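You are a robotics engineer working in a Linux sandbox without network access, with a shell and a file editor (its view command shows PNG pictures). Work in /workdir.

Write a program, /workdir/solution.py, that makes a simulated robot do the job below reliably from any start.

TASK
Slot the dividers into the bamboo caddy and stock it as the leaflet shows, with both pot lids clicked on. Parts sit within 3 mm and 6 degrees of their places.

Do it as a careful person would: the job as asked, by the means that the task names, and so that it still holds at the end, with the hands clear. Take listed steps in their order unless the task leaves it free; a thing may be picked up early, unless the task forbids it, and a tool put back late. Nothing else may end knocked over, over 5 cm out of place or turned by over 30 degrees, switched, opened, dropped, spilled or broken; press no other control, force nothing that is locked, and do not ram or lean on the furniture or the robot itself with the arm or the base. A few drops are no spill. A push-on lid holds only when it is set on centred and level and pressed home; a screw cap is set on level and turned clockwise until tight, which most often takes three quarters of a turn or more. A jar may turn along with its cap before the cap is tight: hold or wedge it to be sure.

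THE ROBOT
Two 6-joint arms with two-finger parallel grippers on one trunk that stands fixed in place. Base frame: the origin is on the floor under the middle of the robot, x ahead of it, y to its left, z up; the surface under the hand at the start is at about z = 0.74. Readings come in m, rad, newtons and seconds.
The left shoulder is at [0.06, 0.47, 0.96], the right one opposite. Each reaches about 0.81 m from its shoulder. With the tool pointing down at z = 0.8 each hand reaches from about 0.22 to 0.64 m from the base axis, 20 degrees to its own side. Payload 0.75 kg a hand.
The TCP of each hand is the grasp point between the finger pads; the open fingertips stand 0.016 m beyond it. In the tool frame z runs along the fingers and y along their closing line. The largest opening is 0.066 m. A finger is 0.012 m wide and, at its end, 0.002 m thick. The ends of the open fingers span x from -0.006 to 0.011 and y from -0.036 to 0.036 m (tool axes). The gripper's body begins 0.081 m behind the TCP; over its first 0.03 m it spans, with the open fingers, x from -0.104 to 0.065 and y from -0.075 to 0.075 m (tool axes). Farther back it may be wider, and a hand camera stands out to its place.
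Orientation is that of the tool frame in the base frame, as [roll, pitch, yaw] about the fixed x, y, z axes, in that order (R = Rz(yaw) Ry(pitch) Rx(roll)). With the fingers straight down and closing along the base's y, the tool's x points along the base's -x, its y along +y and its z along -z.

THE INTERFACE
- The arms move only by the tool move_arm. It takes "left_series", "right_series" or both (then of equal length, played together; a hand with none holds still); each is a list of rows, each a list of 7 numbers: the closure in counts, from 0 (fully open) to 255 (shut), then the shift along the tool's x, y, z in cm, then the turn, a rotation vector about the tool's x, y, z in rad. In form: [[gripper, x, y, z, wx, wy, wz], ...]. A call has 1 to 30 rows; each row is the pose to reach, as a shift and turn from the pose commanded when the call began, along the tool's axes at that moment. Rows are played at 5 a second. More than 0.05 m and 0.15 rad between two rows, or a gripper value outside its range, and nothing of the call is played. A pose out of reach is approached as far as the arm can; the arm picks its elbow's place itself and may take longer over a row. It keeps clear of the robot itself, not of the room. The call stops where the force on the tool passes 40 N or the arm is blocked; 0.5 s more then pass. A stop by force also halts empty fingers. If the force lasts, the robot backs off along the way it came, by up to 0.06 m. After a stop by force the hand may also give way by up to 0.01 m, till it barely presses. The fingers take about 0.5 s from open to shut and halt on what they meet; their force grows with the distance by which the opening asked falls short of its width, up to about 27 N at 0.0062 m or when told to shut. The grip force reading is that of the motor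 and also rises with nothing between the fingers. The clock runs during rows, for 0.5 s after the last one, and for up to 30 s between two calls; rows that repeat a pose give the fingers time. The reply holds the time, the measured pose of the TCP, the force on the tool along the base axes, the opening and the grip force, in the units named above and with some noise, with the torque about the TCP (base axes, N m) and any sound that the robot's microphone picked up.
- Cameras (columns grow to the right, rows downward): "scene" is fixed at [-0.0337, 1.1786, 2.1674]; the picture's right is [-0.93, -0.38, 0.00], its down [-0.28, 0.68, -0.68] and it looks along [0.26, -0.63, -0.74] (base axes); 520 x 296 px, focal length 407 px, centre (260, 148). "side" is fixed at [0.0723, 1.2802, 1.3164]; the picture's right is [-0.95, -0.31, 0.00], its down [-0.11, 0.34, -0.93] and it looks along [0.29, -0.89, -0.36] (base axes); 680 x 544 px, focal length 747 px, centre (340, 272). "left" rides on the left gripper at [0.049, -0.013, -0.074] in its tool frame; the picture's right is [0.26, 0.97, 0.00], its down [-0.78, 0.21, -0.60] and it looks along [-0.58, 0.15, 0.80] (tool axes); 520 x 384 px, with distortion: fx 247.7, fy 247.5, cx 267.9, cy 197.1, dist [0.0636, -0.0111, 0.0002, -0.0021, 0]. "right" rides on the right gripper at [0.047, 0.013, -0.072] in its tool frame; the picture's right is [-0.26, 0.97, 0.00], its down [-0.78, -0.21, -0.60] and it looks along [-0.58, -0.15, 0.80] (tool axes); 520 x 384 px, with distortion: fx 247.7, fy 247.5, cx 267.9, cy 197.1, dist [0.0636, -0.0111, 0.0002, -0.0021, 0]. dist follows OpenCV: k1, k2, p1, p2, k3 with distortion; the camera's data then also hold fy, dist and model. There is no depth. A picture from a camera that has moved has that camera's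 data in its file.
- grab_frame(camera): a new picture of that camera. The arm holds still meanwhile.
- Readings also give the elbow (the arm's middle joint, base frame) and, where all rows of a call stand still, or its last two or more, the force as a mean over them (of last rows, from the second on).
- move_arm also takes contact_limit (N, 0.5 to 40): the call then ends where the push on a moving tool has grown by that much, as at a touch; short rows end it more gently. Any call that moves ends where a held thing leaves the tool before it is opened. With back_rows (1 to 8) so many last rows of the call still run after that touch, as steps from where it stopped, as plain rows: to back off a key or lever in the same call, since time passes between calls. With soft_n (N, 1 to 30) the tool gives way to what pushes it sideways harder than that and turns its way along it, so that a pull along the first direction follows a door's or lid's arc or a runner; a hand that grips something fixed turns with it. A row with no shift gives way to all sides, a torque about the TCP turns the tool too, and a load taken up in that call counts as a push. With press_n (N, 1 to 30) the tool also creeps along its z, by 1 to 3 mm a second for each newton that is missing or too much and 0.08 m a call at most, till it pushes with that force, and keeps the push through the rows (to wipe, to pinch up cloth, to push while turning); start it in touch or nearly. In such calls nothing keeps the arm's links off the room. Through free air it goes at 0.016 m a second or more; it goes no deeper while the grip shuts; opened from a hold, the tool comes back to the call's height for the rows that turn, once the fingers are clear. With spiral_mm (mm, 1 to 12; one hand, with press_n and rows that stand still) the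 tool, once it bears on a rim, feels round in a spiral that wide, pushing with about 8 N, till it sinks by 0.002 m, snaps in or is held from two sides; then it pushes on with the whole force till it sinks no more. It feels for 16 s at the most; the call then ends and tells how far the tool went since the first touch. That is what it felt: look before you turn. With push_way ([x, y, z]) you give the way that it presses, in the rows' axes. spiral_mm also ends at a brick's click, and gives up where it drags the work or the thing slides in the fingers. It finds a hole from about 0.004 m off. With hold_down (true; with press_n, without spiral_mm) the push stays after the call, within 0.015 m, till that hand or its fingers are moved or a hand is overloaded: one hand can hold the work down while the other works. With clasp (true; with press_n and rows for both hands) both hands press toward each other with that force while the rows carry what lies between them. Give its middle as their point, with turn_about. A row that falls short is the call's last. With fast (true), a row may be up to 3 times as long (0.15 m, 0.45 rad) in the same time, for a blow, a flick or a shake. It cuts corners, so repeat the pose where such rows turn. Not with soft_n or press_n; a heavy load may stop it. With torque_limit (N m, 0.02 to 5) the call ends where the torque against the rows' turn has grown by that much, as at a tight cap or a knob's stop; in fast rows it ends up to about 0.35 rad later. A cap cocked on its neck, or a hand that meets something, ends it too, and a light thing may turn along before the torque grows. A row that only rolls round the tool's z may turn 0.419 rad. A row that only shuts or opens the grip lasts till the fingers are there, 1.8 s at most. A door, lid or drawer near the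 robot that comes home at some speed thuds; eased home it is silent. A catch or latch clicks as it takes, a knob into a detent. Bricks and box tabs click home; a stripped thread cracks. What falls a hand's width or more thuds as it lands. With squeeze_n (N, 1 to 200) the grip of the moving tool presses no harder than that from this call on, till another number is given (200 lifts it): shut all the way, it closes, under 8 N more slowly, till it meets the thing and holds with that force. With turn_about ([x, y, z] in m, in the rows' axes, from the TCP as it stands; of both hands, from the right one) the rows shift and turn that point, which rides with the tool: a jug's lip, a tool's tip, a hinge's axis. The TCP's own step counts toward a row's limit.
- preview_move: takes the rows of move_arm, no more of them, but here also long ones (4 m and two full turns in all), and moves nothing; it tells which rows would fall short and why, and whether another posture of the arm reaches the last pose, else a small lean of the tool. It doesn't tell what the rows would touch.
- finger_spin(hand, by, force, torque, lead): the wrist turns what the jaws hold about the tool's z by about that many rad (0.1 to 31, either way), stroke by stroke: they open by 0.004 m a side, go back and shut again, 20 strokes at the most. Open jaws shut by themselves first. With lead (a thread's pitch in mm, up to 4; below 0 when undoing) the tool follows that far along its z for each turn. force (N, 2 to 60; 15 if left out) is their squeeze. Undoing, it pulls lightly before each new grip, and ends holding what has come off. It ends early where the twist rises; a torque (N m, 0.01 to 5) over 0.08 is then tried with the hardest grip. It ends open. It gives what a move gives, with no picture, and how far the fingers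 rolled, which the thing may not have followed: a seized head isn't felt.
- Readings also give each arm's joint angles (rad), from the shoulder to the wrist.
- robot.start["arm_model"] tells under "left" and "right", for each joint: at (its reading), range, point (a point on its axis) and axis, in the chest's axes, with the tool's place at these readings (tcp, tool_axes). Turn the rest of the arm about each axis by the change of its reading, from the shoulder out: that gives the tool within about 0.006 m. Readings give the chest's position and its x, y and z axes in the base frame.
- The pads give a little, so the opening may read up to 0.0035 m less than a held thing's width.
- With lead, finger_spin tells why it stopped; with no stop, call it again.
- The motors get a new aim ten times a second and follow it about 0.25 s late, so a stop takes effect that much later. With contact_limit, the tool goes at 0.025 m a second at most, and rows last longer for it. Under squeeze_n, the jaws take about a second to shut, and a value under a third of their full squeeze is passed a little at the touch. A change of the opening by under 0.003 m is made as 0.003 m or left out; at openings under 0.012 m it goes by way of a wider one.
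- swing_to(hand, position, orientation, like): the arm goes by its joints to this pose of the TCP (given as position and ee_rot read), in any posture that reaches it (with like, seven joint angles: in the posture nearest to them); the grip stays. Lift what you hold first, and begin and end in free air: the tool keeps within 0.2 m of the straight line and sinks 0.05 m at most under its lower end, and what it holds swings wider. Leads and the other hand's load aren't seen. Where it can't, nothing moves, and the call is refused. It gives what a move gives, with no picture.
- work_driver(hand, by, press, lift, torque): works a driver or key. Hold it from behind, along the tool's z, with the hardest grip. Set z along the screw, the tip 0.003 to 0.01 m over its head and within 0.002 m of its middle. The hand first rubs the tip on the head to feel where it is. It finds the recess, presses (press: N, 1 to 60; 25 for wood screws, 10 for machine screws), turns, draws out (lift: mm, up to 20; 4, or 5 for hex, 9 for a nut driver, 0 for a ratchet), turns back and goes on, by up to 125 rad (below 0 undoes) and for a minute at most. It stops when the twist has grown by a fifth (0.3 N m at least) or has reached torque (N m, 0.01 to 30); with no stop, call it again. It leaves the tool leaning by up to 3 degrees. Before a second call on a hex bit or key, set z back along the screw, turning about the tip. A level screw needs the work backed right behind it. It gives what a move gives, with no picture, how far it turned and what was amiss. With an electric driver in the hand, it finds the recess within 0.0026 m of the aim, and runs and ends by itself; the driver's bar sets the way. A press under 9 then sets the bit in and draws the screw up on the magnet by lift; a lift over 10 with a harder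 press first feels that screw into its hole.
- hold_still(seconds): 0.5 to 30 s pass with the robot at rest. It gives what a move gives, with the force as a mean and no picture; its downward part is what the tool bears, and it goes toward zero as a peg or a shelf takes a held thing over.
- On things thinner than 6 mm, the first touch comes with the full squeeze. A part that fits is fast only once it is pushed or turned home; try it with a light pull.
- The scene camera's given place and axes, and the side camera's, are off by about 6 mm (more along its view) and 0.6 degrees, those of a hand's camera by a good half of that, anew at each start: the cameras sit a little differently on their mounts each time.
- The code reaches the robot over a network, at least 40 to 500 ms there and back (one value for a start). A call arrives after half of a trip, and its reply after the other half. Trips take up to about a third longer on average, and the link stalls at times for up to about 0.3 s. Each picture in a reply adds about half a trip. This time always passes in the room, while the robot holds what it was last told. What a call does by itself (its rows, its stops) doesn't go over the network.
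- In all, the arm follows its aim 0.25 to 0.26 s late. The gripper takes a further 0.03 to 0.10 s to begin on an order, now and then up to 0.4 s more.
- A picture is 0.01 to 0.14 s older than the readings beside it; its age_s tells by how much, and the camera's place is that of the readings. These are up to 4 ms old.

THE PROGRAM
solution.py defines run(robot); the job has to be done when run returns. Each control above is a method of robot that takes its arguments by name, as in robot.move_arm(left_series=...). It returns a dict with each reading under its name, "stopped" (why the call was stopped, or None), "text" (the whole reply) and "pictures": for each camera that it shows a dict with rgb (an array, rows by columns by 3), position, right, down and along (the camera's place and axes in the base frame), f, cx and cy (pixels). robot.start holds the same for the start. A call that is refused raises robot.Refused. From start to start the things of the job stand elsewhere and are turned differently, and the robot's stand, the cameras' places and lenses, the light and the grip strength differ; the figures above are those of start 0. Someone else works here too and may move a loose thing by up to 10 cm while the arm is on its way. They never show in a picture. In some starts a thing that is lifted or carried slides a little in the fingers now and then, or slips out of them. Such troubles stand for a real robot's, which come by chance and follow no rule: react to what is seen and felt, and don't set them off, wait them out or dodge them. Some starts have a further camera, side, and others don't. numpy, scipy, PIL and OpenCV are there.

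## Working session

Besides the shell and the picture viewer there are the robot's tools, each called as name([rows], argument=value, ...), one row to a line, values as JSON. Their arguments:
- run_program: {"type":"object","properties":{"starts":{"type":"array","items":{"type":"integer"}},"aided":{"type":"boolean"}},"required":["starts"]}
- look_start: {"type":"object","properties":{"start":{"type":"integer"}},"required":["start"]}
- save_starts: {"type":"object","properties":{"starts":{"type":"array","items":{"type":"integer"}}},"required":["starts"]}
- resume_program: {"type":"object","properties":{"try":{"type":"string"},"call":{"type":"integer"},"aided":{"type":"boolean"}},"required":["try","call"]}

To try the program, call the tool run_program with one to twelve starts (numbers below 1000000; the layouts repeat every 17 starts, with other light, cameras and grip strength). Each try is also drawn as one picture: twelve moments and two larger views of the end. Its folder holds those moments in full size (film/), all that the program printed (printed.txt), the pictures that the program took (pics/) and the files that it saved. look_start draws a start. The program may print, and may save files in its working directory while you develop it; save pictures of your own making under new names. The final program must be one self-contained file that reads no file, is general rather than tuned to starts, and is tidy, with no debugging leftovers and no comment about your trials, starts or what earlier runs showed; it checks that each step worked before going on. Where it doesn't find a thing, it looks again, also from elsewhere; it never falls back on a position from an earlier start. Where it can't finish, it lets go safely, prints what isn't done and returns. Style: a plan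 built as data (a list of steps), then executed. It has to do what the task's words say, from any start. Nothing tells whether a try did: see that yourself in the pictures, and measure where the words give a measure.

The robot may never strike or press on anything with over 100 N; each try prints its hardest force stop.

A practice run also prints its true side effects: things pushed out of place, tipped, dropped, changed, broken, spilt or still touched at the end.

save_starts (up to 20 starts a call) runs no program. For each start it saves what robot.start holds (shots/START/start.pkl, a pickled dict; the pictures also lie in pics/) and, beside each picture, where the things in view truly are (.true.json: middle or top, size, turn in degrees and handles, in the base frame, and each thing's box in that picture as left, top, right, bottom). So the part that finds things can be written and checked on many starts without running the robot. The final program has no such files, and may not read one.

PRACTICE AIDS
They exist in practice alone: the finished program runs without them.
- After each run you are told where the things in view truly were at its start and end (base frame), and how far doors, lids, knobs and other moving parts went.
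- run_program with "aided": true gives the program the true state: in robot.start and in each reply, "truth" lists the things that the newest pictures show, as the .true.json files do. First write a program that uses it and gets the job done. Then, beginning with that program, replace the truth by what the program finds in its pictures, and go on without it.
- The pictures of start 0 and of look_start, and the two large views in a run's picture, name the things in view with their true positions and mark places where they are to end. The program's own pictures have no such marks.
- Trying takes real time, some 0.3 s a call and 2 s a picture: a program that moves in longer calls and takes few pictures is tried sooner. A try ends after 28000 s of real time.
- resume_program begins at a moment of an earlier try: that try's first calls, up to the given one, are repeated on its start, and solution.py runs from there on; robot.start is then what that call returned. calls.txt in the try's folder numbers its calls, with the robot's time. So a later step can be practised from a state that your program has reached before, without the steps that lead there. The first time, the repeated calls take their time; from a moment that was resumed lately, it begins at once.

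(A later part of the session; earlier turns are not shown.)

```bash
cd /workdir && cat src/h_job.py | head -520
```

```text
ROUNDS, TRIES, TROUBLES = 5, 24, 8
TCP = np.eye(4)
HOVER = 4 * MM
# Standard deviations in the tool's axes: of a fresh hold, of its creeping, and of a slip.
IN_HAND = np.array([1.2 * MM, 0.2 * MM, 1.2 * MM, 0.3 * DEG, 2 * DEG, 0.15 * DEG])
CREEPING = np.array([1 * MM, 0.05 * MM, 1 * MM, 0.1 * DEG, 3 * DEG, 0.05 * DEG])
SLIPPING = np.array([5 * MM, 0.1 * MM, 5 * MM, 0.2 * DEG, 10 * DEG, 0.1 * DEG])
PINCHED = spread(2, 2, 5, 5)
NUDGED = spread(1, 0, 0, 0.5)
SHOVED = spread(6, 0, 0, 4)
LET_GO = spread(1.5, 0.3, 0.1, 1.5)
IN_GROOVE = np.array([0.5 * MM, 0.3 * MM, 0.2 * MM, 0.3 * DEG, 0.1 * DEG, 0.1 * DEG])
SEARCH = np.array([(0, 0), (0, 0), (0.7, 1), (-0.7, -1), (1, -1.5), (-1, 1.5)]) * MM


def slipped_out(thing, arm):
    return arm.opening < GRIPS[thing.kind].width * MM / 2


def movable(thing):
    """What would be shifted with a thing: the rest that it stands in, or only itself."""
    return thing.carrier if getattr(thing.carrier, "kind", None) == "rest" else thing


class Robot:
    """Both arms: how they get about, look and search."""

    def __init__(self, robot):
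        self.world = World(make_things())
        self.named = {thing.name: thing for thing in self.world.things}
        self.arms = {side: Arm(robot, side, self.world) for side in SIDES}
        self.caddy, self.out, self.swings = self.named["caddy"], set(SIDES), itertools.count(50, 73)
        self.vouched = None  # a thing that a search found just where it had been missed
        self.pinched = None  # a thing that isn't held by its top, till the other hand takes it over
        self.taken_at = {}   # for each hand, its pose at the last pick
        for thing in self.world.things:
            if thing.kind == "divider":
                self.world.loosen(thing, IN_REST, np.eye(4))

    def held(self, arm):
        return next((thing for thing in self.world.things if thing.carrier == arm.side), None)

    def stock(self):
        return [thing for thing in self.world.things if thing.carrier is self.caddy and thing.kind != "divider"]

    def travel(self, arm, joints):
        points, thing = hand_points(arm.opening), self.held(arm)
        if thing:
            points = np.concatenate([points, place(self.world.local(thing), thing.shape.skin(8 * MM))])
        self.out.add(arm.side)
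        arm.follow(route(self.world, arm.side, joints, points), 0.02 if thing else 0.04)
        if not arm.anchored:
            arm.anchor()

    def park(self, side):
        if side in self.out:
            self.travel(self.arms[side], backward(side, frame((0.27, 0.5 * SIDES[side], 1.05)) @ tool_turn(0, 0)))
            self.out.remove(side)

    def rise(self, arm, height):
        arm.reach(lifted(arm.side, self.world.tool(arm.side), height), TCP, learn=False)

    def look(self, arm, *watched):
        """Take a picture and measure what it shows, the stock and the watched things even if they have jumped.

        Gives the share of edges found, for each thing in view.
        """
        world, view = self.world, arm.picture()
        edge_on = [thing for thing in world.things if thing.kind == "divider" and thing.carrier == arm.side]
        measurable = [thing for thing in world.found() if thing.kind != "leaflet" and thing not in edge_on]
        support = world.measure(view, measurable)
        for thing in support:
            if thing.carrier in SIDES and thing in watched:
                jumps = [(size * SLIPPING, swing * DEG) for size, swing in ((1, 0), (2.5, 0), (2, 30), (2, -30))]
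            else:
                jumps = [(SHOVED,)] if thing in watched or thing in self.stock() and support[thing] < SEEN else []
            for jump in jumps:
                if support[thing] < WELL_SEEN:
                    support[thing] = world.refit(view, thing, support[thing], *jump)
        return support

    def face(self, side, spots, distance, swing, pitch, lowest=0.0):
        """Aim a camera at some spots, swung aside from the way the arm reaches to them. Gives the arm, if it can."""
        arm, spots = self.arms[side], np.atleast_2d(spots)
        away = spots.mean(0) - shoulder_of(side)
        joints = viewpoint(self.world, arm, spots, distance, np.arctan2(away[Y], away[X]) + swing, pitch, lowest)
        if joints is None or self.held(arm):
            return None
        self.travel(arm, joints)
        if arm.counts:
            arm.set_fingers(FULL_OPENING)
        return arm

    def pictures(self, side, shots, lowest):
        """Pictures for a list of (spots, distance, swing, pitch)."""
        self.park(OTHER[side])
        return [arm.picture() for shot in shots if (arm := self.face(side, *shot, lowest))]

    def idle(self):
        return [side for side in SIDES if not self.held(self.arms[side])]

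    def sweep(self):
        """Pictures of the table from well above everything, from other sides each time."""
        views, swing = [], next(self.swings) * DEG
        for side in self.idle():
            spots = [np.array([x, y * SIDES[side], 0.76]) for y in (0.42, 0.12) for x in (0.32, 0.58)]
            views += self.pictures(side, [(spot, 0.38, turn, 25 * DEG) for turn, order in ((swing, 1), (-swing, -1))
                                          for spot in spots[::order]], 0.92)
        return views

    def survey(self):
        """Calibrate both arms and find everything."""
        world, views = self.world, []
        for arm in self.arms.values():
            arm.aim = backward(arm.side, along(Z, 0.03) @ forward(arm.side, arm.joints))
            arm.anchor()
        for _ in range(3):
            views = (views if world.knows(self.caddy) else []) + self.sweep()
            for side in SIDES:
                world.find_fingers([view for view in views if view.side == side])
            if not world.knows(self.caddy):
                views += self.find_caddy(views)
            missing = [thing for thing in world.things if thing.base is None and world.knows(self.caddy)]
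            for thing in sorted(missing, key=lambda thing: thing.kind in ("rest", "lid")):
                identify(world, thing, views, standing(world, thing, views))
            if len(world.found()) == len(world.things):
                break
        if not world.knows(self.caddy):
            raise Trouble("the caddy isn't found")
        world.mark_table()

    def find_caddy(self, views):
        """Find the leaflet and the caddy, and calibrate on the caddy from nearby. Gives the new pictures."""
        world, close = self.world, []
        for thing in (self.caddy, self.named["leaflet"]):
            guess(world, thing, views)
        if world.knows(self.caddy):
            middle = world.pose(self.caddy)[:3, 3] + (0, 0, 0.02)
            shots = [(middle, 0.22, swing * DEG, 30 * DEG) for swing in (-120, -45, 45, 120)]
            for side in reversed(SIDES):
                close += self.pictures(side, shots, 0.87)
            calibrate(world, self.caddy, views + close)
            if world.knows(self.caddy) and plate_ahead(world, self.caddy, views + close) < 0:
                world.turn(self.caddy, np.pi)
            guess(world, self.named["leaflet"], views + close)
        return close

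    def circle(self, pose, distance):
        """Pictures of a place from four sides, other ones each time."""
        spot = np.append(pose[:2, 3], TABLE_Z + 0.03)
        side = min(self.idle(), key=lambda side: length(spot - shoulder_of(side)))
        swings = sorted(wrap(next(self.swings) * DEG) for _ in range(4))
        return self.pictures(side, [(spot, distance, swing, 25 * DEG) for swing in swings], 0.89)

    def search(self, thing, seats):
        """Look for a thing in ever wider circles round where it was last, then all over the table."""
        world, views = self.world, []
        seats = seats + stopovers(world, thing) if thing.kind == "divider" else seats
        for distance, reach, enough in ((0.22, 0.13, 0.65), (0.33, 0.2, 0.6), (0.33, 0.28, 0.55), (None, 1.5, 0.48)):
            views += self.circle(thing.last, distance) if distance else self.sweep()
            if identify(world, thing, views, anywhere(world, thing, views, seats, reach), enough):
                self.vouched = thing if length((world.pose(thing) - thing.last)[:3, 3]) < 6 * MM else None
                return
        raise Trouble(f"the {thing.name} isn't found")

    def expect(self, thing, support):
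        """Make sure that a picture showed a thing; else it counts as lost, or the rest that it stands in does."""
        if support.get(thing, 0) < GLIMPSED and thing.carrier not in SIDES and movable(thing) is not self.vouched:
            self.world.lose(movable(thing))
            raise Trouble(f"the {thing.name} isn't where it was")

    def take(self, arm, thing, grasp, width):
        """Close in on a thing from its stand-off, looking on the way, and grip it."""
        world, over, views = self.world, functools.partial(lead_in, self.world, thing, grasp), []
        for wider, height in ((6 * MM, 0.026), (0, 0.016)):
            arm.set_fingers(width + PICK_PLAY + wider)
            world.loosen(movable(thing), NUDGED)
            self.expect(thing, self.look(arm, movable(thing)))
            views.append(arm.view)
            arm.reach(over(height), TCP)
        arm.trim(over(0.01), TCP, spread(1.5, 4, 1.5, 1.5))
        for height in (0.005, 0):
            arm.reach(over(height), TCP)
        if arm.lift > BEARING:
            arm.reach(over(0.003), TCP, learn=False)
        arm.set_fingers(0, GRIPS[thing.kind].squeeze)
        if not width / 2 < arm.opening < width + 2.5 * MM:
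            arm.set_fingers(width + PICK_PLAY)
            if thing.carrier not in SIDES:
                world.lose(thing)
            raise Trouble(f"the fingers missed the {thing.name}")
        hold, self.pinched = inverse(world.pose(thing)) @ world.tool(arm.side), None
        if thing.kind == "pot" and min(mouth_on_top(world, thing, [view]) for view in views) < -0.01:
            hold, self.pinched = along(Z, thing.shape.height) @ about(X, np.pi) @ hold, thing
        world.put(thing, world.tool(arm.side) @ inverse(squared_up(thing, hold, arm.opening)), IN_HAND, arm.side, hold)

    def pick(self, thing, side, grasp, width):
        world, arm = self.world, self.arms[side]
        self.park(OTHER[side])
        self.travel(arm, world.joints_for(side, lead_in(world, thing, grasp, STAND_OFF, STAND_OFF)))
        self.take(arm, thing, grasp, width)
        self.taken_at[side] = world.tool(side)

    def hand_over(self, thing, target):
        """Pass a pinched thing to the other hand, which takes it by its top."""
        world, giver, taker = self.world, self.arms[thing.carrier], self.arms[OTHER[thing.carrier]]
        self.rise(giver, 0.02)
        self.park(taker.side)
        world.loosen(thing, PINCHED)
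        self.look(giver, thing)
        cost, offer, grasp = plan_handover(world, giver.side, thing, inverse(world.local(thing)), giver.opening,
                                           onward_costs(world, taker.side, thing, target))
        if not np.isfinite(cost):
            raise Trouble(f"the {thing.name} can't be passed on as it is held")
        self.travel(giver, world.joints_for(giver.side, offer @ inverse(world.local(thing))))
        self.travel(taker, world.joints_for(taker.side, lead_in(world, thing, grasp, STAND_OFF, WITHDRAWN)))
        world.loosen(thing, PINCHED)
        for arm in (taker, giver):
            self.look(arm, thing)
        try:
            taker.reach(lead_in(world, thing, grasp, STAND_OFF, STAND_OFF), TCP, pace=0.01)
            self.take(taker, thing, grasp, width_across(thing, grasp))
            giver.set_fingers(giver.opening + PICK_PLAY)
        finally:
            free = OTHER[thing.carrier]
            self.arms[free].reach(world.tool(free) @ along(Z, -WITHDRAWN), TCP, learn=False)

    def lay_back(self, thing):
        """Leave a thing that can't be stood up as it is held, where the hand last picked."""
        world, arm, tool = self.world, self.arms[thing.carrier], self.taken_at[thing.carrier]
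        sunk = max(0, TABLE_Z - place(tool @ world.local(thing), thing.shape.corners)[:, Z].min())
        self.park(OTHER[arm.side])
        self.travel(arm, world.joints_for(arm.side, along(Z, sunk + STAND_OFF) @ tool))
        arm.reach(along(Z, sunk + HOVER) @ tool, TCP)
        arm.set_fingers(arm.opening + PICK_PLAY)
        world.lose(thing)
        self.rise(arm, STAND_OFF)

    def recover(self, trouble):
        """Tell what went wrong, see what the hands still hold, and lift them clear."""
        print(f"Trying again, as {trouble}.")
        for arm in self.arms.values():
            if thing := self.held(arm):
                with contextlib.suppress(Trouble):
                    arm.set_fingers(0, GRIPS[thing.kind].squeeze)
                if slipped_out(thing, arm):
                    self.world.lose(thing)
            if self.world.tool(arm.side)[Z, 3] < 0.88:
                with contextlib.suppress(Trouble):
                    self.rise(arm, 0.05)

    def persist(self, action, *arguments):
        """Do something, with two more tries after trouble."""
        for _ in range(2):
            try:
                return action(*arguments)
            except Trouble as trouble:
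                self.recover(trouble)
        return action(*arguments)


class Placing:
    """Putting down a held thing at a seat on a base, or on the table, while the other hand's camera watches."""

    def __init__(self, robot, thing, base, seat):
        self.robot, self.world, self.thing, self.base, self.seat = robot, robot.world, thing, base, seat
        self.arm = self.watcher = robot.arms[thing.carrier]
        self.snug, self.snaps = bool(base) and thing.kind in ("divider", "lid"), self.arm.snaps
        self.closing = self.snug and thing.kind == "lid"
        self.entry, self.drop = 0 if base is None else base.shape.height - seat[Z, 3], 0
        half = thing.shape.high[X]
        self.limits = {"divider": np.array([1.5 * MM, 0.6 * MM, 3.5 * MM, 1.2 * DEG, 2 * MM / half, 0.6 * MM / half]),
                       "lid": spread(0.5, 3.5, 1.2, 10)}.get(thing.kind, spread(1.2, 3.5, 1.5, 1.5))

    def goal(self, height=0.0):
        return along(Z, height) @ self.world.place_on(self.base, self.seat)

    def hold(self):
        return self.world.local(self.thing)

    def miss(self):
        return step_of(inverse(self.goal()) @ self.world.pose(self.thing))

    def lower(self, height, learn=False):
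        """Take the thing to a height over its seat; the hand leans to make up for what has slid in its fingers."""
        tool, other = self.goal(height + ROOMY) @ inverse(self.hold()), OTHER[self.arm.side]
        if clearance(self.world, tool[None], hand_points(self.arm.opening), shaft(self.world, other))[0] < 8 * MM:
            self.robot.park(other)
            raise Trouble(f"the other hand was in the way of the {self.thing.name}")
        self.arm.reach(self.goal(height), self.hold(), self.limits, 3 * MM, learn)

    def foot_heights(self):
        """How high the corners of the thing's foot are above its seat."""
        corners = self.thing.shape.corners
        return place(nudge(self.miss()), corners[corners[:, Z] < 0.1 * MM])[:, Z]

    def inside(self):
        """Whether the thing's foot is past the rim of its seat."""
        miss = self.miss()
        return (self.foot_heights().max() < self.entry - (1 if self.thing.kind == "lid" else 4) * MM
                and length(miss[:2]) < 0.01 and abs(miss[5]) < 15 * DEG)

    def caged(self):
        """Whether the thing is so far in its compartment that it can only drop into place."""
        return self.base is not None and not self.snug and self.inside()

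    def watch(self, *arms):
        """Measure the thing and its base anew, as either may have given way."""
        if slipped_out(self.thing, self.arm):
            raise Trouble(f"the {self.thing.name} has slipped out of the fingers")
        below = [thing for thing in dict.fromkeys((self.robot.caddy, self.base)) if self.base]
        self.world.loosen(self.thing, CREEPING, inverse(self.hold()))
        for thing in below:
            self.world.loosen(thing, NUDGED)
        supports = [self.robot.look(arm, *below[-1:], self.thing) for arm in dict.fromkeys(arms)]
        return {thing: max(support.get(thing, 0) for support in supports) for thing in below + [self.thing]}

    def approach(self):
        """Bring the thing over its seat, unless it is in there already, and the other hand's camera beside it."""
        shape = self.thing.shape
        if not self.inside():
            self.robot.park(OTHER[self.arm.side])
            self.robot.rise(self.arm, 0.02)
            tool = self.goal(self.entry + 0.022) @ inverse(self.hold())
            self.robot.travel(self.arm, self.world.joints_for(self.arm.side, tool))
        corners = shape.middle + 0.45 * (shape.high - shape.low) * np.column_stack(combinations(*[(-1, 1)] * 3))
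        spots = place(self.goal(self.entry / 2 if self.inside() else self.entry + HOVER), corners)
        self.watcher = self.robot.face(OTHER[self.arm.side], spots, 0.19, 0, 45 * DEG) or self.arm
        # Deep in a compartment's shade, the holding hand's own camera would misjudge the thing's foot.
        support = self.watch(self.watcher if self.caged() else self.arm, self.watcher)
        if self.base:
            self.robot.expect(self.base if self.base.kind == "rest" else self.robot.caddy, support)
        (cost,), (self.drop,) = release_cost(self.world, self.thing, self.goal()[None])
        if not np.isfinite(cost):
            if not self.caged():
                raise Trouble(f"the {self.thing.name} has slid too far in the fingers")
            self.drop = max(self.miss()[Z] - HOVER, 0)

    def enter(self):
        """Get the thing's foot past the rim, trying a little to the side where it catches."""
        for aside in SEARCH:
            self.lower(self.entry + HOVER + 3 * MM, learn=True)
            for _ in range(3):
                crossing = self.goal(self.entry - MM) @ frame((*aside, 0))
                self.arm.trim(crossing, self.hold(), self.limits, HOVER + MM)
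                before = self.miss()
                if self.snug:
                    self.watch(self.watcher)
                if length((self.miss() - before) / self.limits) < 0.9:
                    break
            self.arm.dip(self.foot_heights().max() - self.entry + 4 * MM, self.hold())
            if self.thing.kind != "lid":
                self.lower(self.entry - 9 * MM)
            self.watch(self.watcher)
            if self.snapped() or self.inside():
                return
            self.lower(self.entry + 0.012)
            self.watch(self.arm, self.watcher)
        raise Trouble(f"the {self.thing.name} doesn't go in")

    def slide_home(self):
        """Lower a divider down its grooves, with a light push if it stays high."""
        for height in (18 * MM, 9 * MM):
            if height < self.miss()[Z] - 3 * MM:
                self.lower(height)
                self.watch(self.watcher)
        for force in (0, 12, 12, 16):
            self.lower(-1.5 * MM)
            if force:
                self.arm.press(self.hold(), force)
            self.watch(self.watcher)
            if self.miss()[Z] < 2.5 * MM:
                return
            if force:
                self.lower(self.miss()[Z] + 6 * MM)
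        raise Trouble(f"the {self.thing.name} sticks on its way down")

    def centre(self):
        """Bring a loose thing just over the middle of its compartment, unless it meets something on the way."""
        hold = self.hold()
        self.lower(self.drop + HOVER)
        for tries in range(4):
            self.arm.trim(self.goal(self.drop + HOVER), self.hold(), spread(0.6, 2.5, 1.5, 1.5))
            self.watch(self.watcher)
            slid = length(step_of(inverse(hold) @ self.hold()) / SLIPPING) > 1
            if slid or length(self.miss()[:2]) < (1 + 0.2 * tries) * MM:
                return

    def set_down(self):
        """Lower a thing till it stands on the table."""
        for _ in range(3):
            self.lower(HOVER + 2 * MM)
            self.arm.dip(max(self.foot_heights().min() + MM, 0), self.hold())
            self.watch(self.watcher)
            if self.foot_heights().min() < HOVER:
                return
        raise Trouble(f"the {self.thing.name} sticks on its way down")

    def snapped(self):
        return self.arm.snaps > self.snaps

    def click_on(self):
        """Press a lid home; where it doesn't snap, let it settle level between the fingers and press again."""
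        for force in (28, 32, 34):
            if not self.snapped():
                self.arm.press(self.hold(), force)
            if self.snapped():
                return
            self.arm.set_fingers(self.arm.opening + RELEASE_PLAY)
            self.arm.set_fingers(0, GRIPS["lid"].squeeze)
            self.watch(self.watcher)
            if self.foot_heights().max() < MM:
                return
            if not self.inside():
                break
        raise Trouble(f"the {self.thing.name} doesn't click on")

    def let_go(self):
        """Open the fingers, lift them and see that the thing stays. A lid that is on is one thing with its pot."""
        world, thing, base, grooved = self.world, self.thing, self.base, self.thing.kind == "divider"
        pose = self.goal() @ nudge(self.miss() * (1, 1, 0, 0, 0, 1) * (not grooved))
        self.arm.set_fingers(release_opening(world, thing, max(GRIPS[thing.kind].width * MM, self.arm.opening)))
        if self.closing:
            world.things.remove(thing)
            thing, base, pose = base, base.carrier, pose @ inverse(self.seat)
            thing.kind, thing.shape = "closed pot", closed_pot(thing.colour)
        world.put(thing, pose, IN_GROOVE if grooved else LET_GO, base)
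        self.robot.rise(self.arm, 0.025)
        if base:
            world.loosen(base, NUDGED)
        supports = [self.robot.look(arm, thing).get(thing, 0) for arm in dict.fromkeys((self.arm, self.watcher))]
        if max(supports) < SEEN:
            world.lose(thing)
            raise Trouble(f"the {thing.name} isn't where it was put")

    def run(self):
        self.approach()
        try:
            if self.base and not self.inside():
                self.enter()
            if self.closing:
                self.click_on()
            elif self.snug:
                self.slide_home()
            elif self.base:
                self.centre()
            else:
                self.set_down()
        except Trouble:
            if not (self.snapped() if self.closing else self.caged()):
                raise
        self.let_go()


class Job:
    """Carries out steps of the plan, each till the pictures show it done."""

    def __init__(self, robot):
        self.robot, self.world, self.parts = robot, robot.world, {}

    def part_for(self, step):
        """The thing that a step is about; of several alike, the nearest."""
        if step not in self.parts:
            target = self.world.place_on(self.robot.named[step.base], step.seat)
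            spare = [thing for thing in self.world.things
                     if thing.name.startswith(step.part) and thing not in self.parts.values()]
            self.parts[step] = min(spare, key=lambda thing: length((self.world.pose(thing) - target)[:3, 3])
                                   if self.world.knows(thing) else np.inf)
        return self.parts[step]

    def done(self, step, within):
        thing, base = self.parts.get(step), self.robot.named[step.base]
        if step.part == "lid":
            return base.kind == "closed pot"
        if thing is None or thing.carrier is not base:
            return False
        pose = inverse(step.seat) @ self.world.local(thing)
        turned = 0 if thing.kind in ROUND else abs(wrap(yaw_of(pose), YAW_PERIOD[thing.kind] * DEG))
        return length(pose[:3, 3]) < within * MM and max(lean_of(pose), turned) < 2 * within * DEG

    def locate(self, thing):
        """Search for a thing that is lost, or for what it stands in."""
        if thing.base is None:
            seats = [(self.robot.named[step.base], step.seat) for step, part in self.parts.items() if part is thing]
            self.robot.search(thing, [seat for seat in seats if self.world.knows(seat[0])])
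        elif not self.world.knows(thing):
            self.locate(thing.carrier)

    def fetch(self, thing, base, seat):
        """Carry a thing to its seat or to a stop on the way; one that can't be taken by its top is only picked up."""
        world, target = self.world, self.world.place_on(base, seat)
        way = plan_transfer(world, thing, target) if lean_of(world.pose(thing)) < TOPPLED else None
        if way:
            base, seat = way.stopover or (base, seat)
            self.robot.pick(thing, way.side, way.grasp, width_across(thing, way.grasp))
            if thing is not self.robot.pinched:
                Placing(self.robot, thing, base, seat @ about(Z, way.turn)).run()
        elif rescue := plan_rescue(world, thing, target):
            self.robot.pick(thing, *rescue)
            self.robot.pinched = thing
        else:
            world.lose(thing)
            raise Trouble(f"no hand can bring the {thing.name} to its place")

    def put_aside(self, thing):
        """Stand a held thing on a free place, or else lay it down."""
        if thing is not self.robot.pinched and (spot := plan_release(self.world, thing)):
            Placing(self.robot, thing, *spot).run()
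        else:
            self.robot.lay_back(thing)

    def advance(self, step, afresh):
        """Bring a step's part to its place, or a stage nearer to it; afresh, a part in a hand is put aside first."""
        world, base = self.world, self.robot.named[step.base]
        for needed in (self.robot.caddy, base):
            self.locate(needed)
        thing, target = self.part_for(step), world.place_on(base, step.seat)
        if not world.knows(thing):
            self.locate(thing)
        elif thing.carrier not in SIDES:
```

```bash
cd /workdir && sed -n 520,600p src/h_job.py; cat src/e_arm.py; cat src/g_plan.py; cat dev/footer.py
```

```text
        elif thing.carrier not in SIDES:
            self.fetch(thing, base, step.seat)
        elif thing is self.robot.pinched and not afresh:
            self.robot.hand_over(thing, target)
        else:
            turns = about(Z, turns_of(thing))
            costs, _ = release_cost(world, thing, target @ turns)
            if afresh or not np.isfinite(costs.min()):
                self.put_aside(thing)
            else:
                Placing(self.robot, thing, base, step.seat @ turns[costs.argmin()]).run()

    def carry_out(self, step):
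        """Work at a step till it is done; after some tries, a part that stands loosely in its place will do for now."""
        troubles = 0
        for tries in itertools.count():
            if self.done(step, step.within if tries < 3 else LOOSELY):
                return
            if tries == TRIES or troubles == TROUBLES:
                raise Trouble(f"the {step.part} could not be put in its place")
            try:
                self.advance(step, afresh=troubles % 3 == 2)
            except Trouble as trouble:
                troubles += 1
                self.robot.recover(trouble)

    def inspect(self):
        """Measure the stocked caddy anew, from several sides. Tells whether every step still holds."""
        world, caddy, stock = self.world, self.robot.caddy, self.robot.stock()
        for thing in [caddy] + stock:
            world.loosen(thing, NUDGED)
        spots, supports = place(world.pose(caddy), np.array([(x, 0, 0.06) for x in (-0.08, 0, 0.08)])), []
        for side in SIDES:
            self.robot.park(OTHER[side])
            for swing in (-100, 0, 100):
                if arm := self.robot.face(side, spots, 0.18, swing * DEG, 25 * DEG):
                    supports.append(self.robot.look(arm, caddy))
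        for thing in stock:
            if max(support.get(thing, 0) for support in supports) < SEEN:
                world.lose(thing)
                self.locate(thing)
        return all(self.done(step, step.within) for step in PLAN)

    def leave(self):
        """Put down whatever is still held, and take the hands clear."""
        robot = self.robot
        for arm, put_down in itertools.product(robot.arms.values(), (self.put_aside, robot.lay_back)):
            if thing := robot.held(arm):
                try:
                    put_down(thing)
                except Trouble as trouble:
                    robot.recover(trouble)
        for side, arm in robot.arms.items():
            try:
                if robot.held(arm):
                    arm.set_fingers(FULL_OPENING)
                robot.persist(robot.park, side)
            except Trouble as trouble:
                print(f"The {side} hand stays where it is, as {trouble}.")


def run(robot):
    job = Job(Robot(robot))
    try:
        job.robot.persist(job.robot.survey)
        for _ in range(ROUNDS):
            for step in PLAN:
                job.carry_out(step)
            if job.robot.persist(job.inspect):
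                break
    except Exception as trouble:  # whatever it is, the hands still have to let go and get clear
        print(f"Stopping, as {trouble}.")
    job.leave()
    undone = [f"{step.part} on the {step.base}" for step in dict.fromkeys(PLAN) if not job.done(step, TOLERANCE)]
    print("Not done: " + ", ".join(undone) if undone else "The caddy is stocked and both lids are clicked on.")

# -------------------------------------------------------------------- arms

STIFFNESS = np.array([43, 265, 227, 10.4, 37.5, 10.4])  # N m for each rad
DROOP = np.array([0, 0.3, 0.45, 0, 0, 0]) * DEG
FRICTION = np.array([0.15, 0.2, 0.48, 0.19, 0.22, 0.15]) * DEG
LOAD_FRICTION = np.array([0, 2.15, 0, 0, 0, 0]) * DEG   # for each metre of reach
LANDING = np.array([0.07, 0.07, 0.15, 0.17, 0.17, 0.17]) * DEG  # the scatter of where a joint comes to rest
LEARNING = np.array([0.35, 0.6, 0.35, 0.3, 0.3, 0.3])
SMALLEST_MOVE = 0.015 * DEG
JOINT_CHOICES = np.array(list(itertools.product((0, 1), repeat=6)))[1:]
LIFTING_JOINT = 1
ROUGHLY = spread(1, 1.5, 1, 1)
FULL_OPENING = 66 * MM
PRESS_STEP = 3  # N
BEARING = 18    # N upward: more than friction explains, so the fingertips press on something


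class Trouble(Exception):
    """Something went wrong that calls for another look and another try."""


def jacobian(side, joints, held):
    """How a frame that rides with the tool shifts and turns with each joint, in its own axes."""
    poses = forward(side, joints + 1e-4 * np.eye(7, 6)) @ held
    return step_of(inverse(poses[6]) @ poses[:6]).T / 1e-4


def sparing_move(slopes, offset):
    """A move that makes up for an offset of the joints. A joint at rest stays put, so few joints land best."""
    moves = -np.linalg.pinv(slopes * JOINT_CHOICES[:, None]) @ slopes @ offset * JOINT_CHOICES
    left_over = length((offset + moves) @ slopes.T)
    return moves[(6 * left_over ** 2 + JOINT_CHOICES @ length(slopes.T * LANDING[:, None]) ** 2).argmin()]


def densified(side, path, shift, turn):
    """A path of joint angles after its first point, in steps that move the tool so far at most."""
    rows = []
    for start, end in zip(path, path[1:]):
        tools = forward(side, np.linspace(start, end, 9))
        steps = step_of(inverse(tools[:-1]) @ tools[1:])
        count = 8 * max(length(steps[:, :3]).max() / shift, length(steps[:, 3:]).max() / turn)
        rows += list(np.linspace(start, end, int(count) + 2)[1:])
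    return np.array(rows)


class Arm:
    """One arm. It aims past its joints' droop and friction, and learns both as it moves."""

    def __init__(self, robot, side, world):
        self.robot, self.side, self.world = robot, side, world
        self.counts, self.way, self.learnt, self.biases = 0, np.zeros(6), np.zeros((2, 6)), [np.zeros(6)]
        self.snaps, self.view = 0, None
        self.read(robot.start)
        self.mount = inverse(self.reading) @ camera_pose(robot.start["pictures"][side])
        self.aim, self.anchored = self.joints - self.lag(self.joints, self.way), False

    def read(self, reply):
        turn = Rotation.from_euler("xyz", reply[f"{self.side}_ee_rot"]).as_rotvec()
        self.reading = frame(reply[f"{self.side}_position"], turn)
        tool = self.reading @ nudge(np.median(self.biases, 0))
        self.joints = self.world.joints[self.side] = backward(self.side, tool)
        self.opening = self.world.openings[self.side] = reply[f"{self.side}_gripper_width"]
        self.lift = reply[f"{self.side}_contact_force"][Z]

    def call(self, control, **arguments):
        """Use one of the robot's controls, and listen for a snap."""
        try:
            reply = getattr(self.robot, control)(**arguments)
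        except self.robot.Refused as refusal:
            raise Trouble(f"the {self.side} arm refused: {refusal}") from refusal
        self.snaps += "snap" in reply["text"] or "click" in reply["text"]
        return reply

    def picture(self):
        """A new view. The camera's place in it is the finest reading of the hand, so the others are matched to it."""
        picture = self.call("grab_frame", camera=self.side)["pictures"][self.side]
        self.view = View(self.side, picture, self.mount, self.opening, self.world.blinds(self.side))
        self.biases.append(step_of(inverse(self.reading) @ forward(self.side, self.view.joints)))
        self.joints = self.world.joints[self.side] = self.view.joints
        return self.view

    def anchor(self):
        """Rows count from the last aim; in free air this makes sure of what that aim is, unless it is refused."""
        tool = forward(self.side, self.aim)
        with contextlib.suppress(Trouble):
            self.read(self.call("swing_to", hand=self.side, position=tool[:3, 3].tolist(),
                                orientation=Rotation.from_matrix(tool[:3, :3]).as_euler("xyz").tolist(),
                                like=np.insert(self.aim, 2, 0).tolist()))
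            self.anchored = True

    def lag(self, joints, way):
        """How far the joints rest from their aim, having last turned one way or the other."""
        loaded = LOAD_FRICTION * length((forward(self.side, joints)[:3, 3] - shoulder_of(self.side))[:2])
        return DROOP + loaded - way * (FRICTION + loaded) + np.where(way > 0, *self.learnt)

    def play(self, aims, **options):
        """Send aims for the joints as rows, and wait for the arm to rest."""
        aims = [*densified(self.side, [self.aim, *aims], 0.046, 0.14), aims[-1], aims[-1]]
        while aims:
            part, aims = aims[:20], aims[20:]
            steps = step_of(inverse(forward(self.side, self.aim)) @ forward(self.side, np.array(part)))
            rows = [[self.counts, *row] for row in (steps * np.repeat([100, 1], 3)).tolist()]
            reply = self.call("move_arm", **{f"{self.side}_series": rows}, **options)
            self.read(reply)
            self.aim = part[-1]
            if reply["stopped"]:
                self.aim, self.way, self.anchored = self.joints, np.zeros(6), False
                raise Trouble(f"the {self.side} arm was stopped: {reply['stopped']}")

    def follow(self, path, pace, learn=True):
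        """Move the joints through a path, by about pace metres a row; a joint with no way to go is left alone."""
        aims, reached, aim, moved = [], self.joints, self.aim, np.zeros(6, bool)
        for joints in densified(self.side, [self.joints, *path], pace, 3 * pace):
            moving = np.abs(joints - reached) > SMALLEST_MOVE
            self.way = np.where(moving, np.sign(joints - reached), self.way)
            aim = np.where(moving, joints - self.lag(joints, self.way), aim)
            reached, moved = np.where(moving, joints, reached), moved | moving
            aims.append(aim)
        self.play(aims)
        miss = np.clip(self.joints - reached, -DEG, DEG)
        self.learnt += learn * LEARNING * moved * miss * [self.way > 0, self.way < 0]

    def reach(self, pose, held, limits=ROUGHLY, pace=5 * MM, learn=True):
        """Take a frame that rides with the tool straight to a pose; limits tell what matters. Gives its miss."""
        here = self.world.tool(self.side) @ held
        step = step_of(inverse(here) @ pose)
        shares = np.linspace(0, 1, int(length(step[:3]) / 0.02) + 2)[1:, None]
        path = self.world.joints_for(self.side, here @ nudge(shares * step) @ inverse(held))
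        move = sparing_move(jacobian(self.side, path[-1], held) / limits[:, None], self.joints - path[-1])
        self.follow(np.where(move != 0, path + shares * (self.joints + move - path[-1]), self.joints), pace, learn)
        return step_of(inverse(pose) @ self.world.tool(self.side) @ held)

    def trim(self, pose, held, limits, hover=0.0):
        """Inch an upright frame that rides with the tool onto a pose, or to where a dip by hover takes it there."""
        exact = self.world.joints_for(self.side, pose @ inverse(held))
        slopes = jacobian(self.side, exact, held)
        if hover:
            exact[LIFTING_JOINT] += hover / slopes[Z, LIFTING_JOINT]
            swerve = slopes[:, LIFTING_JOINT] / slopes[Z, LIFTING_JOINT] * (np.arange(6) != Z)
            slopes -= np.outer(swerve, slopes[Z])
        slopes /= limits[:, None]
        for tries in range(14):
            if length(slopes @ (self.joints - exact)) < 1.1 + 0.05 * tries:
                return
            self.follow([self.joints + sparing_move(slopes, self.joints - exact)], 1.5 * MM)

    def dip(self, depth, held):
        """Lower an upright frame that rides with the tool, by the shoulder alone."""
        turn = -depth / jacobian(self.side, self.joints, held)[Z, LIFTING_JOINT]
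        self.follow([self.joints + turn * np.eye(6)[LIFTING_JOINT]], 2 * MM, learn=False)

    def press(self, held, force):
        """Push an upright frame straight down, up to a force or till something snaps, and ease off again."""
        aim, joints, snaps = self.aim, self.joints, self.snaps
        slopes = jacobian(self.side, joints, held)
        for _ in range(20):
            drift = slopes @ (self.joints - joints) * (np.arange(6) != Z)
            self.play([self.aim - PRESS_STEP * slopes[Z] / STIFFNESS - 0.5 * np.linalg.solve(slopes, drift)])
            if self.snaps > snaps or self.lift > force:
                break
        self.play([aim])

    def set_fingers(self, opening, squeeze=200):
        self.counts = int(round(255 * np.clip(1 - opening / FULL_OPENING, 0, 1)))
        self.play([self.aim] * 3, squeeze_n=squeeze)

# ----------------------------------------------------------------- the job

@dataclass(frozen=True)
class Step:
    """Put a part (any whose name begins so) at x, y, z in mm and a yaw in degrees on its base, within so many mm."""
    part: str
    base: str
    place: tuple
    within: float = field(default=1.8, compare=False)

    @property
    def seat(self):
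        return frame(np.array(self.place[:3]) * MM, (0, 0, self.place[3] * DEG))


def cell(column, row):
    """A compartment, counted from the left as seen from the plate."""
    return (column - 2.5) * PITCH, {"front": -0.5, "back": 0.5}[row] * PITCH, FLOOR, 0


TOLERANCE, LOOSELY = 3, 6
PLAN = [
    Step("long divider", "caddy", (0, 0, FLOOR, 0)),
    Step("short divider", "caddy", (-PITCH, 0, FLOOR, 90)),
    Step("short divider", "caddy", (0, 0, FLOOR, 90)),
    Step("short divider", "caddy", (PITCH, 0, FLOOR, 90)),
    Step("shampoo", "caddy", cell(1, "back")),
    Step("conditioner", "caddy", cell(2, "back")),
    Step("shower gel", "caddy", cell(3, "back")),
    Step("lotion", "caddy", cell(4, "back")),
    Step("shower cap box", "caddy", cell(2, "front")),
    Step("bath cube box", "caddy", cell(3, "front")),
    Step("swab pot", "caddy", cell(1, "front"), within=LOOSELY),
    Step("pad pot", "caddy", cell(4, "front"), within=LOOSELY),
    # Pressing a lid home shifts its pot, so each pot is centred by the knob afterwards.
    Step("lid", "swab pot", (0, 0, RIM - PLUG, 0)),
    Step("swab pot", "caddy", cell(1, "front")),
    Step("lid", "pad pot", (0, 0, RIM - PLUG, 0)),
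    Step("pad pot", "caddy", cell(4, "front")),
]


# ======== dev footer
import pickle,time,traceback,sys,os,builtins
np.set_printoptions(precision=1,suppress=True,linewidth=200,formatter={'float':lambda x:'%.1f'%x})
_log=open('log.txt','w');_S={'n':0,'calls':0,'truth':None,'t':0,'goal':None};_M=[]
def L(*a): builtins.print(*a,file=_log,flush=True)
def print(*a): L('##',*a);builtins.print(str(a[0]).replace('Trying again, as the','T:')[:60])
class _R:
    def __init__(s,r): s.r=r;s.start=r.start;s.Refused=r.Refused
    def __getattr__(s,n):
        def f(**k):
            r=getattr(s.r,n)(**k);_S['calls']+=1;_S['t']=r.get('time',_S['t'])
            if n!='grab_frame': _S['last']=r
            else:
                _S['truth']=K=r.get('truth')
                for x in (K['things'] if isinstance(K,dict) else K or []): _S.setdefault('all',{})[x['name']]=x
            x=[l for l in r['text'].split('\n') if not any(l.startswith(p) for p in('time','left_','right_','chest','left ','right ','stops so far'))]
            if x and n!='grab_frame': L('   text:',*x)
            return r
        return f
def _f(T): s=step_of(T);return np.r_[s[:3]/MM,s[3:]/DEG]
def _wrap(c,n,after=None,before=None):
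    o=getattr(c,n)
    def f(s,*a,**k):
        b=before(s,*a,**k) if before else None
        r=o(s,*a,**k)
        if after: after(s,r,b,*a,**k)
        return r
    setattr(c,n,f)
def _snap(w): return w.state.copy(),w.cov.copy(),[(t.base,t.carrier.name if isinstance(t.carrier,Thing) else t.carrier) for t in w.things],dict(w.joints),dict(w.pictured),[t.name for t in w.things]
_AL={'caddy':'bamboo caddy','shampoo':'mini shampoo','conditioner':'mini conditioner','shower gel':'mini shower gel','lotion':'mini lotion','pad pot':'cotton pad pot','lid':'pot lid','long rest':'slotted rest','short rest':'slotted rest'}
def _true(w,t):
    K=_S['truth'];K=K['things'] if isinstance(K,dict) else K or []
    n=t.name.rstrip(' 123');c=[k for k in K if k['name']==_AL.get(n,n)];m=place(w.pose(t),t.shape.middle[None])[0]
    if c: k=min(c,key=lambda k:length(k['centre']-m));return k,(m-k['centre'])/MM
def _short(n): return n.replace('divider','d').replace(' ','')
def _saveview(v,b,w):
    _S['n']+=1;os.makedirs('ov',exist_ok=True);d=dict(v.__dict__);d['rgb']=v.rgb.astype(np.float16);d['hand']=_open(v);d['blinds']=[b.base for b in v.blinds]+[w.openings[OTHER[v.side]]]
    pickle.dump((d,b,_snap(w)),open('ov/%03d.pkl'%_S['n'],'wb'))
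def _open(v): return 2*np.abs(v.hand.shape.solids[0].corners[0,1])
def _look(j,r,b,arm,*a,**k):
    v=_S['view'];w=j.world;f=_S.get('focus');_saveview(v,b,w);o=[]
    if f and w.knows(f):
        if _S['goal']:
            base,seat=_S['goal'];o+=['| rel',_f(inverse(w.place_on(base,seat))@w.pose(f))]
        if f.carrier in SIDES: o+=['hand',_f(inverse(w.local(f))@f.base)[[0,1,2,4]]*-1]
        x=_true(w,f)
        if x: o+=['| err',x[1],'tilt',x[0]['tilt'],'z',np.array(x[0]['foot_top_z'])/MM-740]
    L('  look',_S['n'],arm.side[0],' '.join('%s=%d'%(_short(t.name),100*x) for t,x in r.items() if t is f or x<.45),*o)
_wrap(Arm,'picture',lambda a,r,b:_S.update(view=r))
_wrap(Robot,'look',_look,lambda j,*a,**k:_snap(j.world))
def _F(a): return np.array(_S['last'][a.side+'_contact_force']).round().astype(int)
_wrap(Arm,'reach',lambda a,r,b,pose,*x,**k:L('    reach z=%.1f'%((pose[2,3]-TABLE_Z)/MM),np.r_[r[:3]/MM,r[3:]/DEG],'F',_F(a)))
_wrap(Arm,'trim',lambda a,r,b,*x,**k:L('    trim',_S['calls']-b),lambda *a,**k:_S['calls'])
_wrap(Arm,'dip',lambda a,r,b,d,*x,**k:L('    dip %.1f went %.1f'%(d/MM,(b-forward(a.side,a.joints)[2,3])/MM),_F(a)),lambda a,*x,**k:forward(a.side,a.joints)[2,3])
_wrap(Arm,'press',lambda a,r,b,*x,**k:L('    press',len(_M)-b[1],*['%s %s'%((forward(a.side,m[1])[:3,3]-b[0])/MM,m[3]) for m in _M[b[1]:][-3:]]),lambda a,*x,**k:(forward(a.side,a.joints)[:3,3],len(_M)))
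_wrap(Arm,'follow',lambda a,r,b,path,pace,learn=True:_M.append((a.side,b,path[-1],a.joints.copy(),a.aim.copy(),a.way.copy(),learn,len(path),pace)),lambda a,*x,**k:a.joints.copy())
_wrap(Arm,'play',lambda a,r,b,*x,**k:_M.append((a.side,a.joints.copy(),a.aim.copy(),_S['last'][a.side+'_contact_force'],_S['last'][a.side+'_moment'])))
def _gap(a,path,pace,learn=True):
    w=a.world;Q=densified(a.side,[a.joints,*path],.015,.08);T=w.tool(a.side,Q);up=along(Z,1.)
    if length(T[:,:3,3]-w.tool(OTHER[a.side])[:3,3]).min()<.4:
        g=clearance(w,up@T,hand_points(a.opening),hand_parts(up@w.tool(OTHER[a.side]),w.openings[OTHER[a.side]]))/MM;_S['gap']=min(_S.get('gap',99),g.min())
        if g.min()<14: L('    GAP',a.side,'%.0f'%g.min(),'at',g.argmin(),'of',len(g))
    _S['elbow']=min(_S.get('elbow',99),Q[:,2].min()/DEG)
_wrap(Arm,'follow',None,_gap)
_wrap(Arm,'set_fingers',lambda a,r,b,o,*x:o or L('    fingers -> %.1f'%(a.opening/MM),_S['last'][a.side+'_finger_force']))
def _pick0(j,t,side,g,width): _S['focus']=t;_S['goal']=None;L('PICK',t.name,side,'tilt %d'%(lean_of(g@about(X,np.pi))/DEG+.5),'^' if g[2,0]>.01 else 'v',g[:3,3]/MM,'call',_S['calls'],'t',_S['t'])
_wrap(Robot,'pick',None,_pick0)
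_wrap(Robot,'hand_over',lambda j,r,b,*a:L('  HANDED call',_S['calls']),lambda j,t,*a:L('HANDOVER',t.name,'call',_S['calls']))
_tp=try_pose
def try_pose(w,t,V,pose,doubt,carrier):
    r=_tp(w,t,V,pose,doubt,carrier)
    if r>.3: L('    guess',_short(t.name),'F' if doubt is PROPPED else 'L' if doubt is LYING else 'S' if carrier else 'T','%d'%(100*r),'lean %d'%(lean_of(w.pose(t))/DEG),place(w.pose(t),t.shape.middle[None])[0]/MM)
    return r
_id=identify
def identify(w,t,V,G,*a):
    if a:
        _S['k']=_S.get('k',0)+1;os.makedirs('fall',exist_ok=True);D=[]
        for v in V[:12]: d=dict(v.__dict__);d['rgb']=v.rgb.astype(np.float16);d['hand']=_open(v);d['blinds']=[b.base for b in v.blinds]+[w.openings[OTHER[v.side]]];D.append(d)
        K=_S['truth'];pickle.dump((t.name,D,_snap(w),t.last,None,K['things'] if isinstance(K,dict) else K),open('fall/%d.pkl'%_S['k'],'wb'))
    return _id(w,t,V,G,*a)
def _place0(p): t,b,s=p.thing,p.base,p.seat;_S['focus']=t;_S['goal']=b,s;L('PLACE',t.name,b and b.name,s[:3,3]/MM,'call',_S['calls'])
_wrap(Placing,'run',None,_place0)
_wrap(Placing,'let_go',None,lambda p:L('  LETGO drop %d'%(p.drop/MM)))
_wrap(Robot,'search',lambda j,r,b,t,*a:L('  found',j.world.pose(t)[:3,3]/MM,'call',_S['calls']),lambda j,t,*a:L('SEARCH',t.name,'call',_S['calls']))
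_wrap(Robot,'survey',lambda j,r,b:L('SURVEY missing',[t.name for t in j.world.things if not j.world.knows(t)],'call',_S['calls']))
_wrap(World,'refit',lambda w,r,b,v,t,s,*a:r>s and L('    refit',_short(t.name),'%d->%d'%(100*s,100*r),_f(inverse(b)@w.local(t))),lambda w,v,t,*a:w.local(t))
_wrap(Robot,'__init__',lambda j,r,b,x:pickle.dump({s:a.mount for s,a in j.arms.items()},open('mounts.pkl','wb')))
def _rep(j,r,b):
    w=j.world;L('INSPECT',r,'call',_S['calls']);A=_S.get('all',{});c=A.get('bamboo caddy');W=[]
    if c and w.knows(j.robot.caddy):
        y=c['yaw']*DEG+np.clip(wrap(yaw_of(w.pose(j.robot.caddy))-c['yaw']*DEG),-.5*DEG,.5*DEG);C=inverse(on_table(*c['centre'][:2],y))
    for st in dict.fromkeys(PLAN):
        t=j.parts.get(st)
        if t and w.knows(t) and t.kind not in('divider','lid'):
            k=c and A.get(_AL.get(t.name,t.name));e=(place(C,np.array([k['centre']]))[0]/MM-st.place[:3])[:2] if k else np.zeros(2)
            f=_f(inverse(st.seat)@w.local(t));L('   ',t.name,f,'true',e);W.append('%.1f/%.1f'%(length(f[:2]),length(e)))
    builtins.print(r,*W)
_wrap(Job,'inspect',_rep,lambda j:_S.update(focus=None))
_run=run
def run(robot):
    t0=time.time()
    try: _run(_R(robot))
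    except Exception: L(traceback.format_exc()[-900:]);builtins.print(traceback.format_exc()[-200:])
    pickle.dump(_M,open('moves.pkl','wb'))
    builtins.print('gap %d elbow %d'%(_S.get('gap',99),_S.get('elbow',99)),'calls',_S['calls'],'clock',_S['t'],'cpu',round(time.process_time()),'wall',round(time.time()-t0))
```

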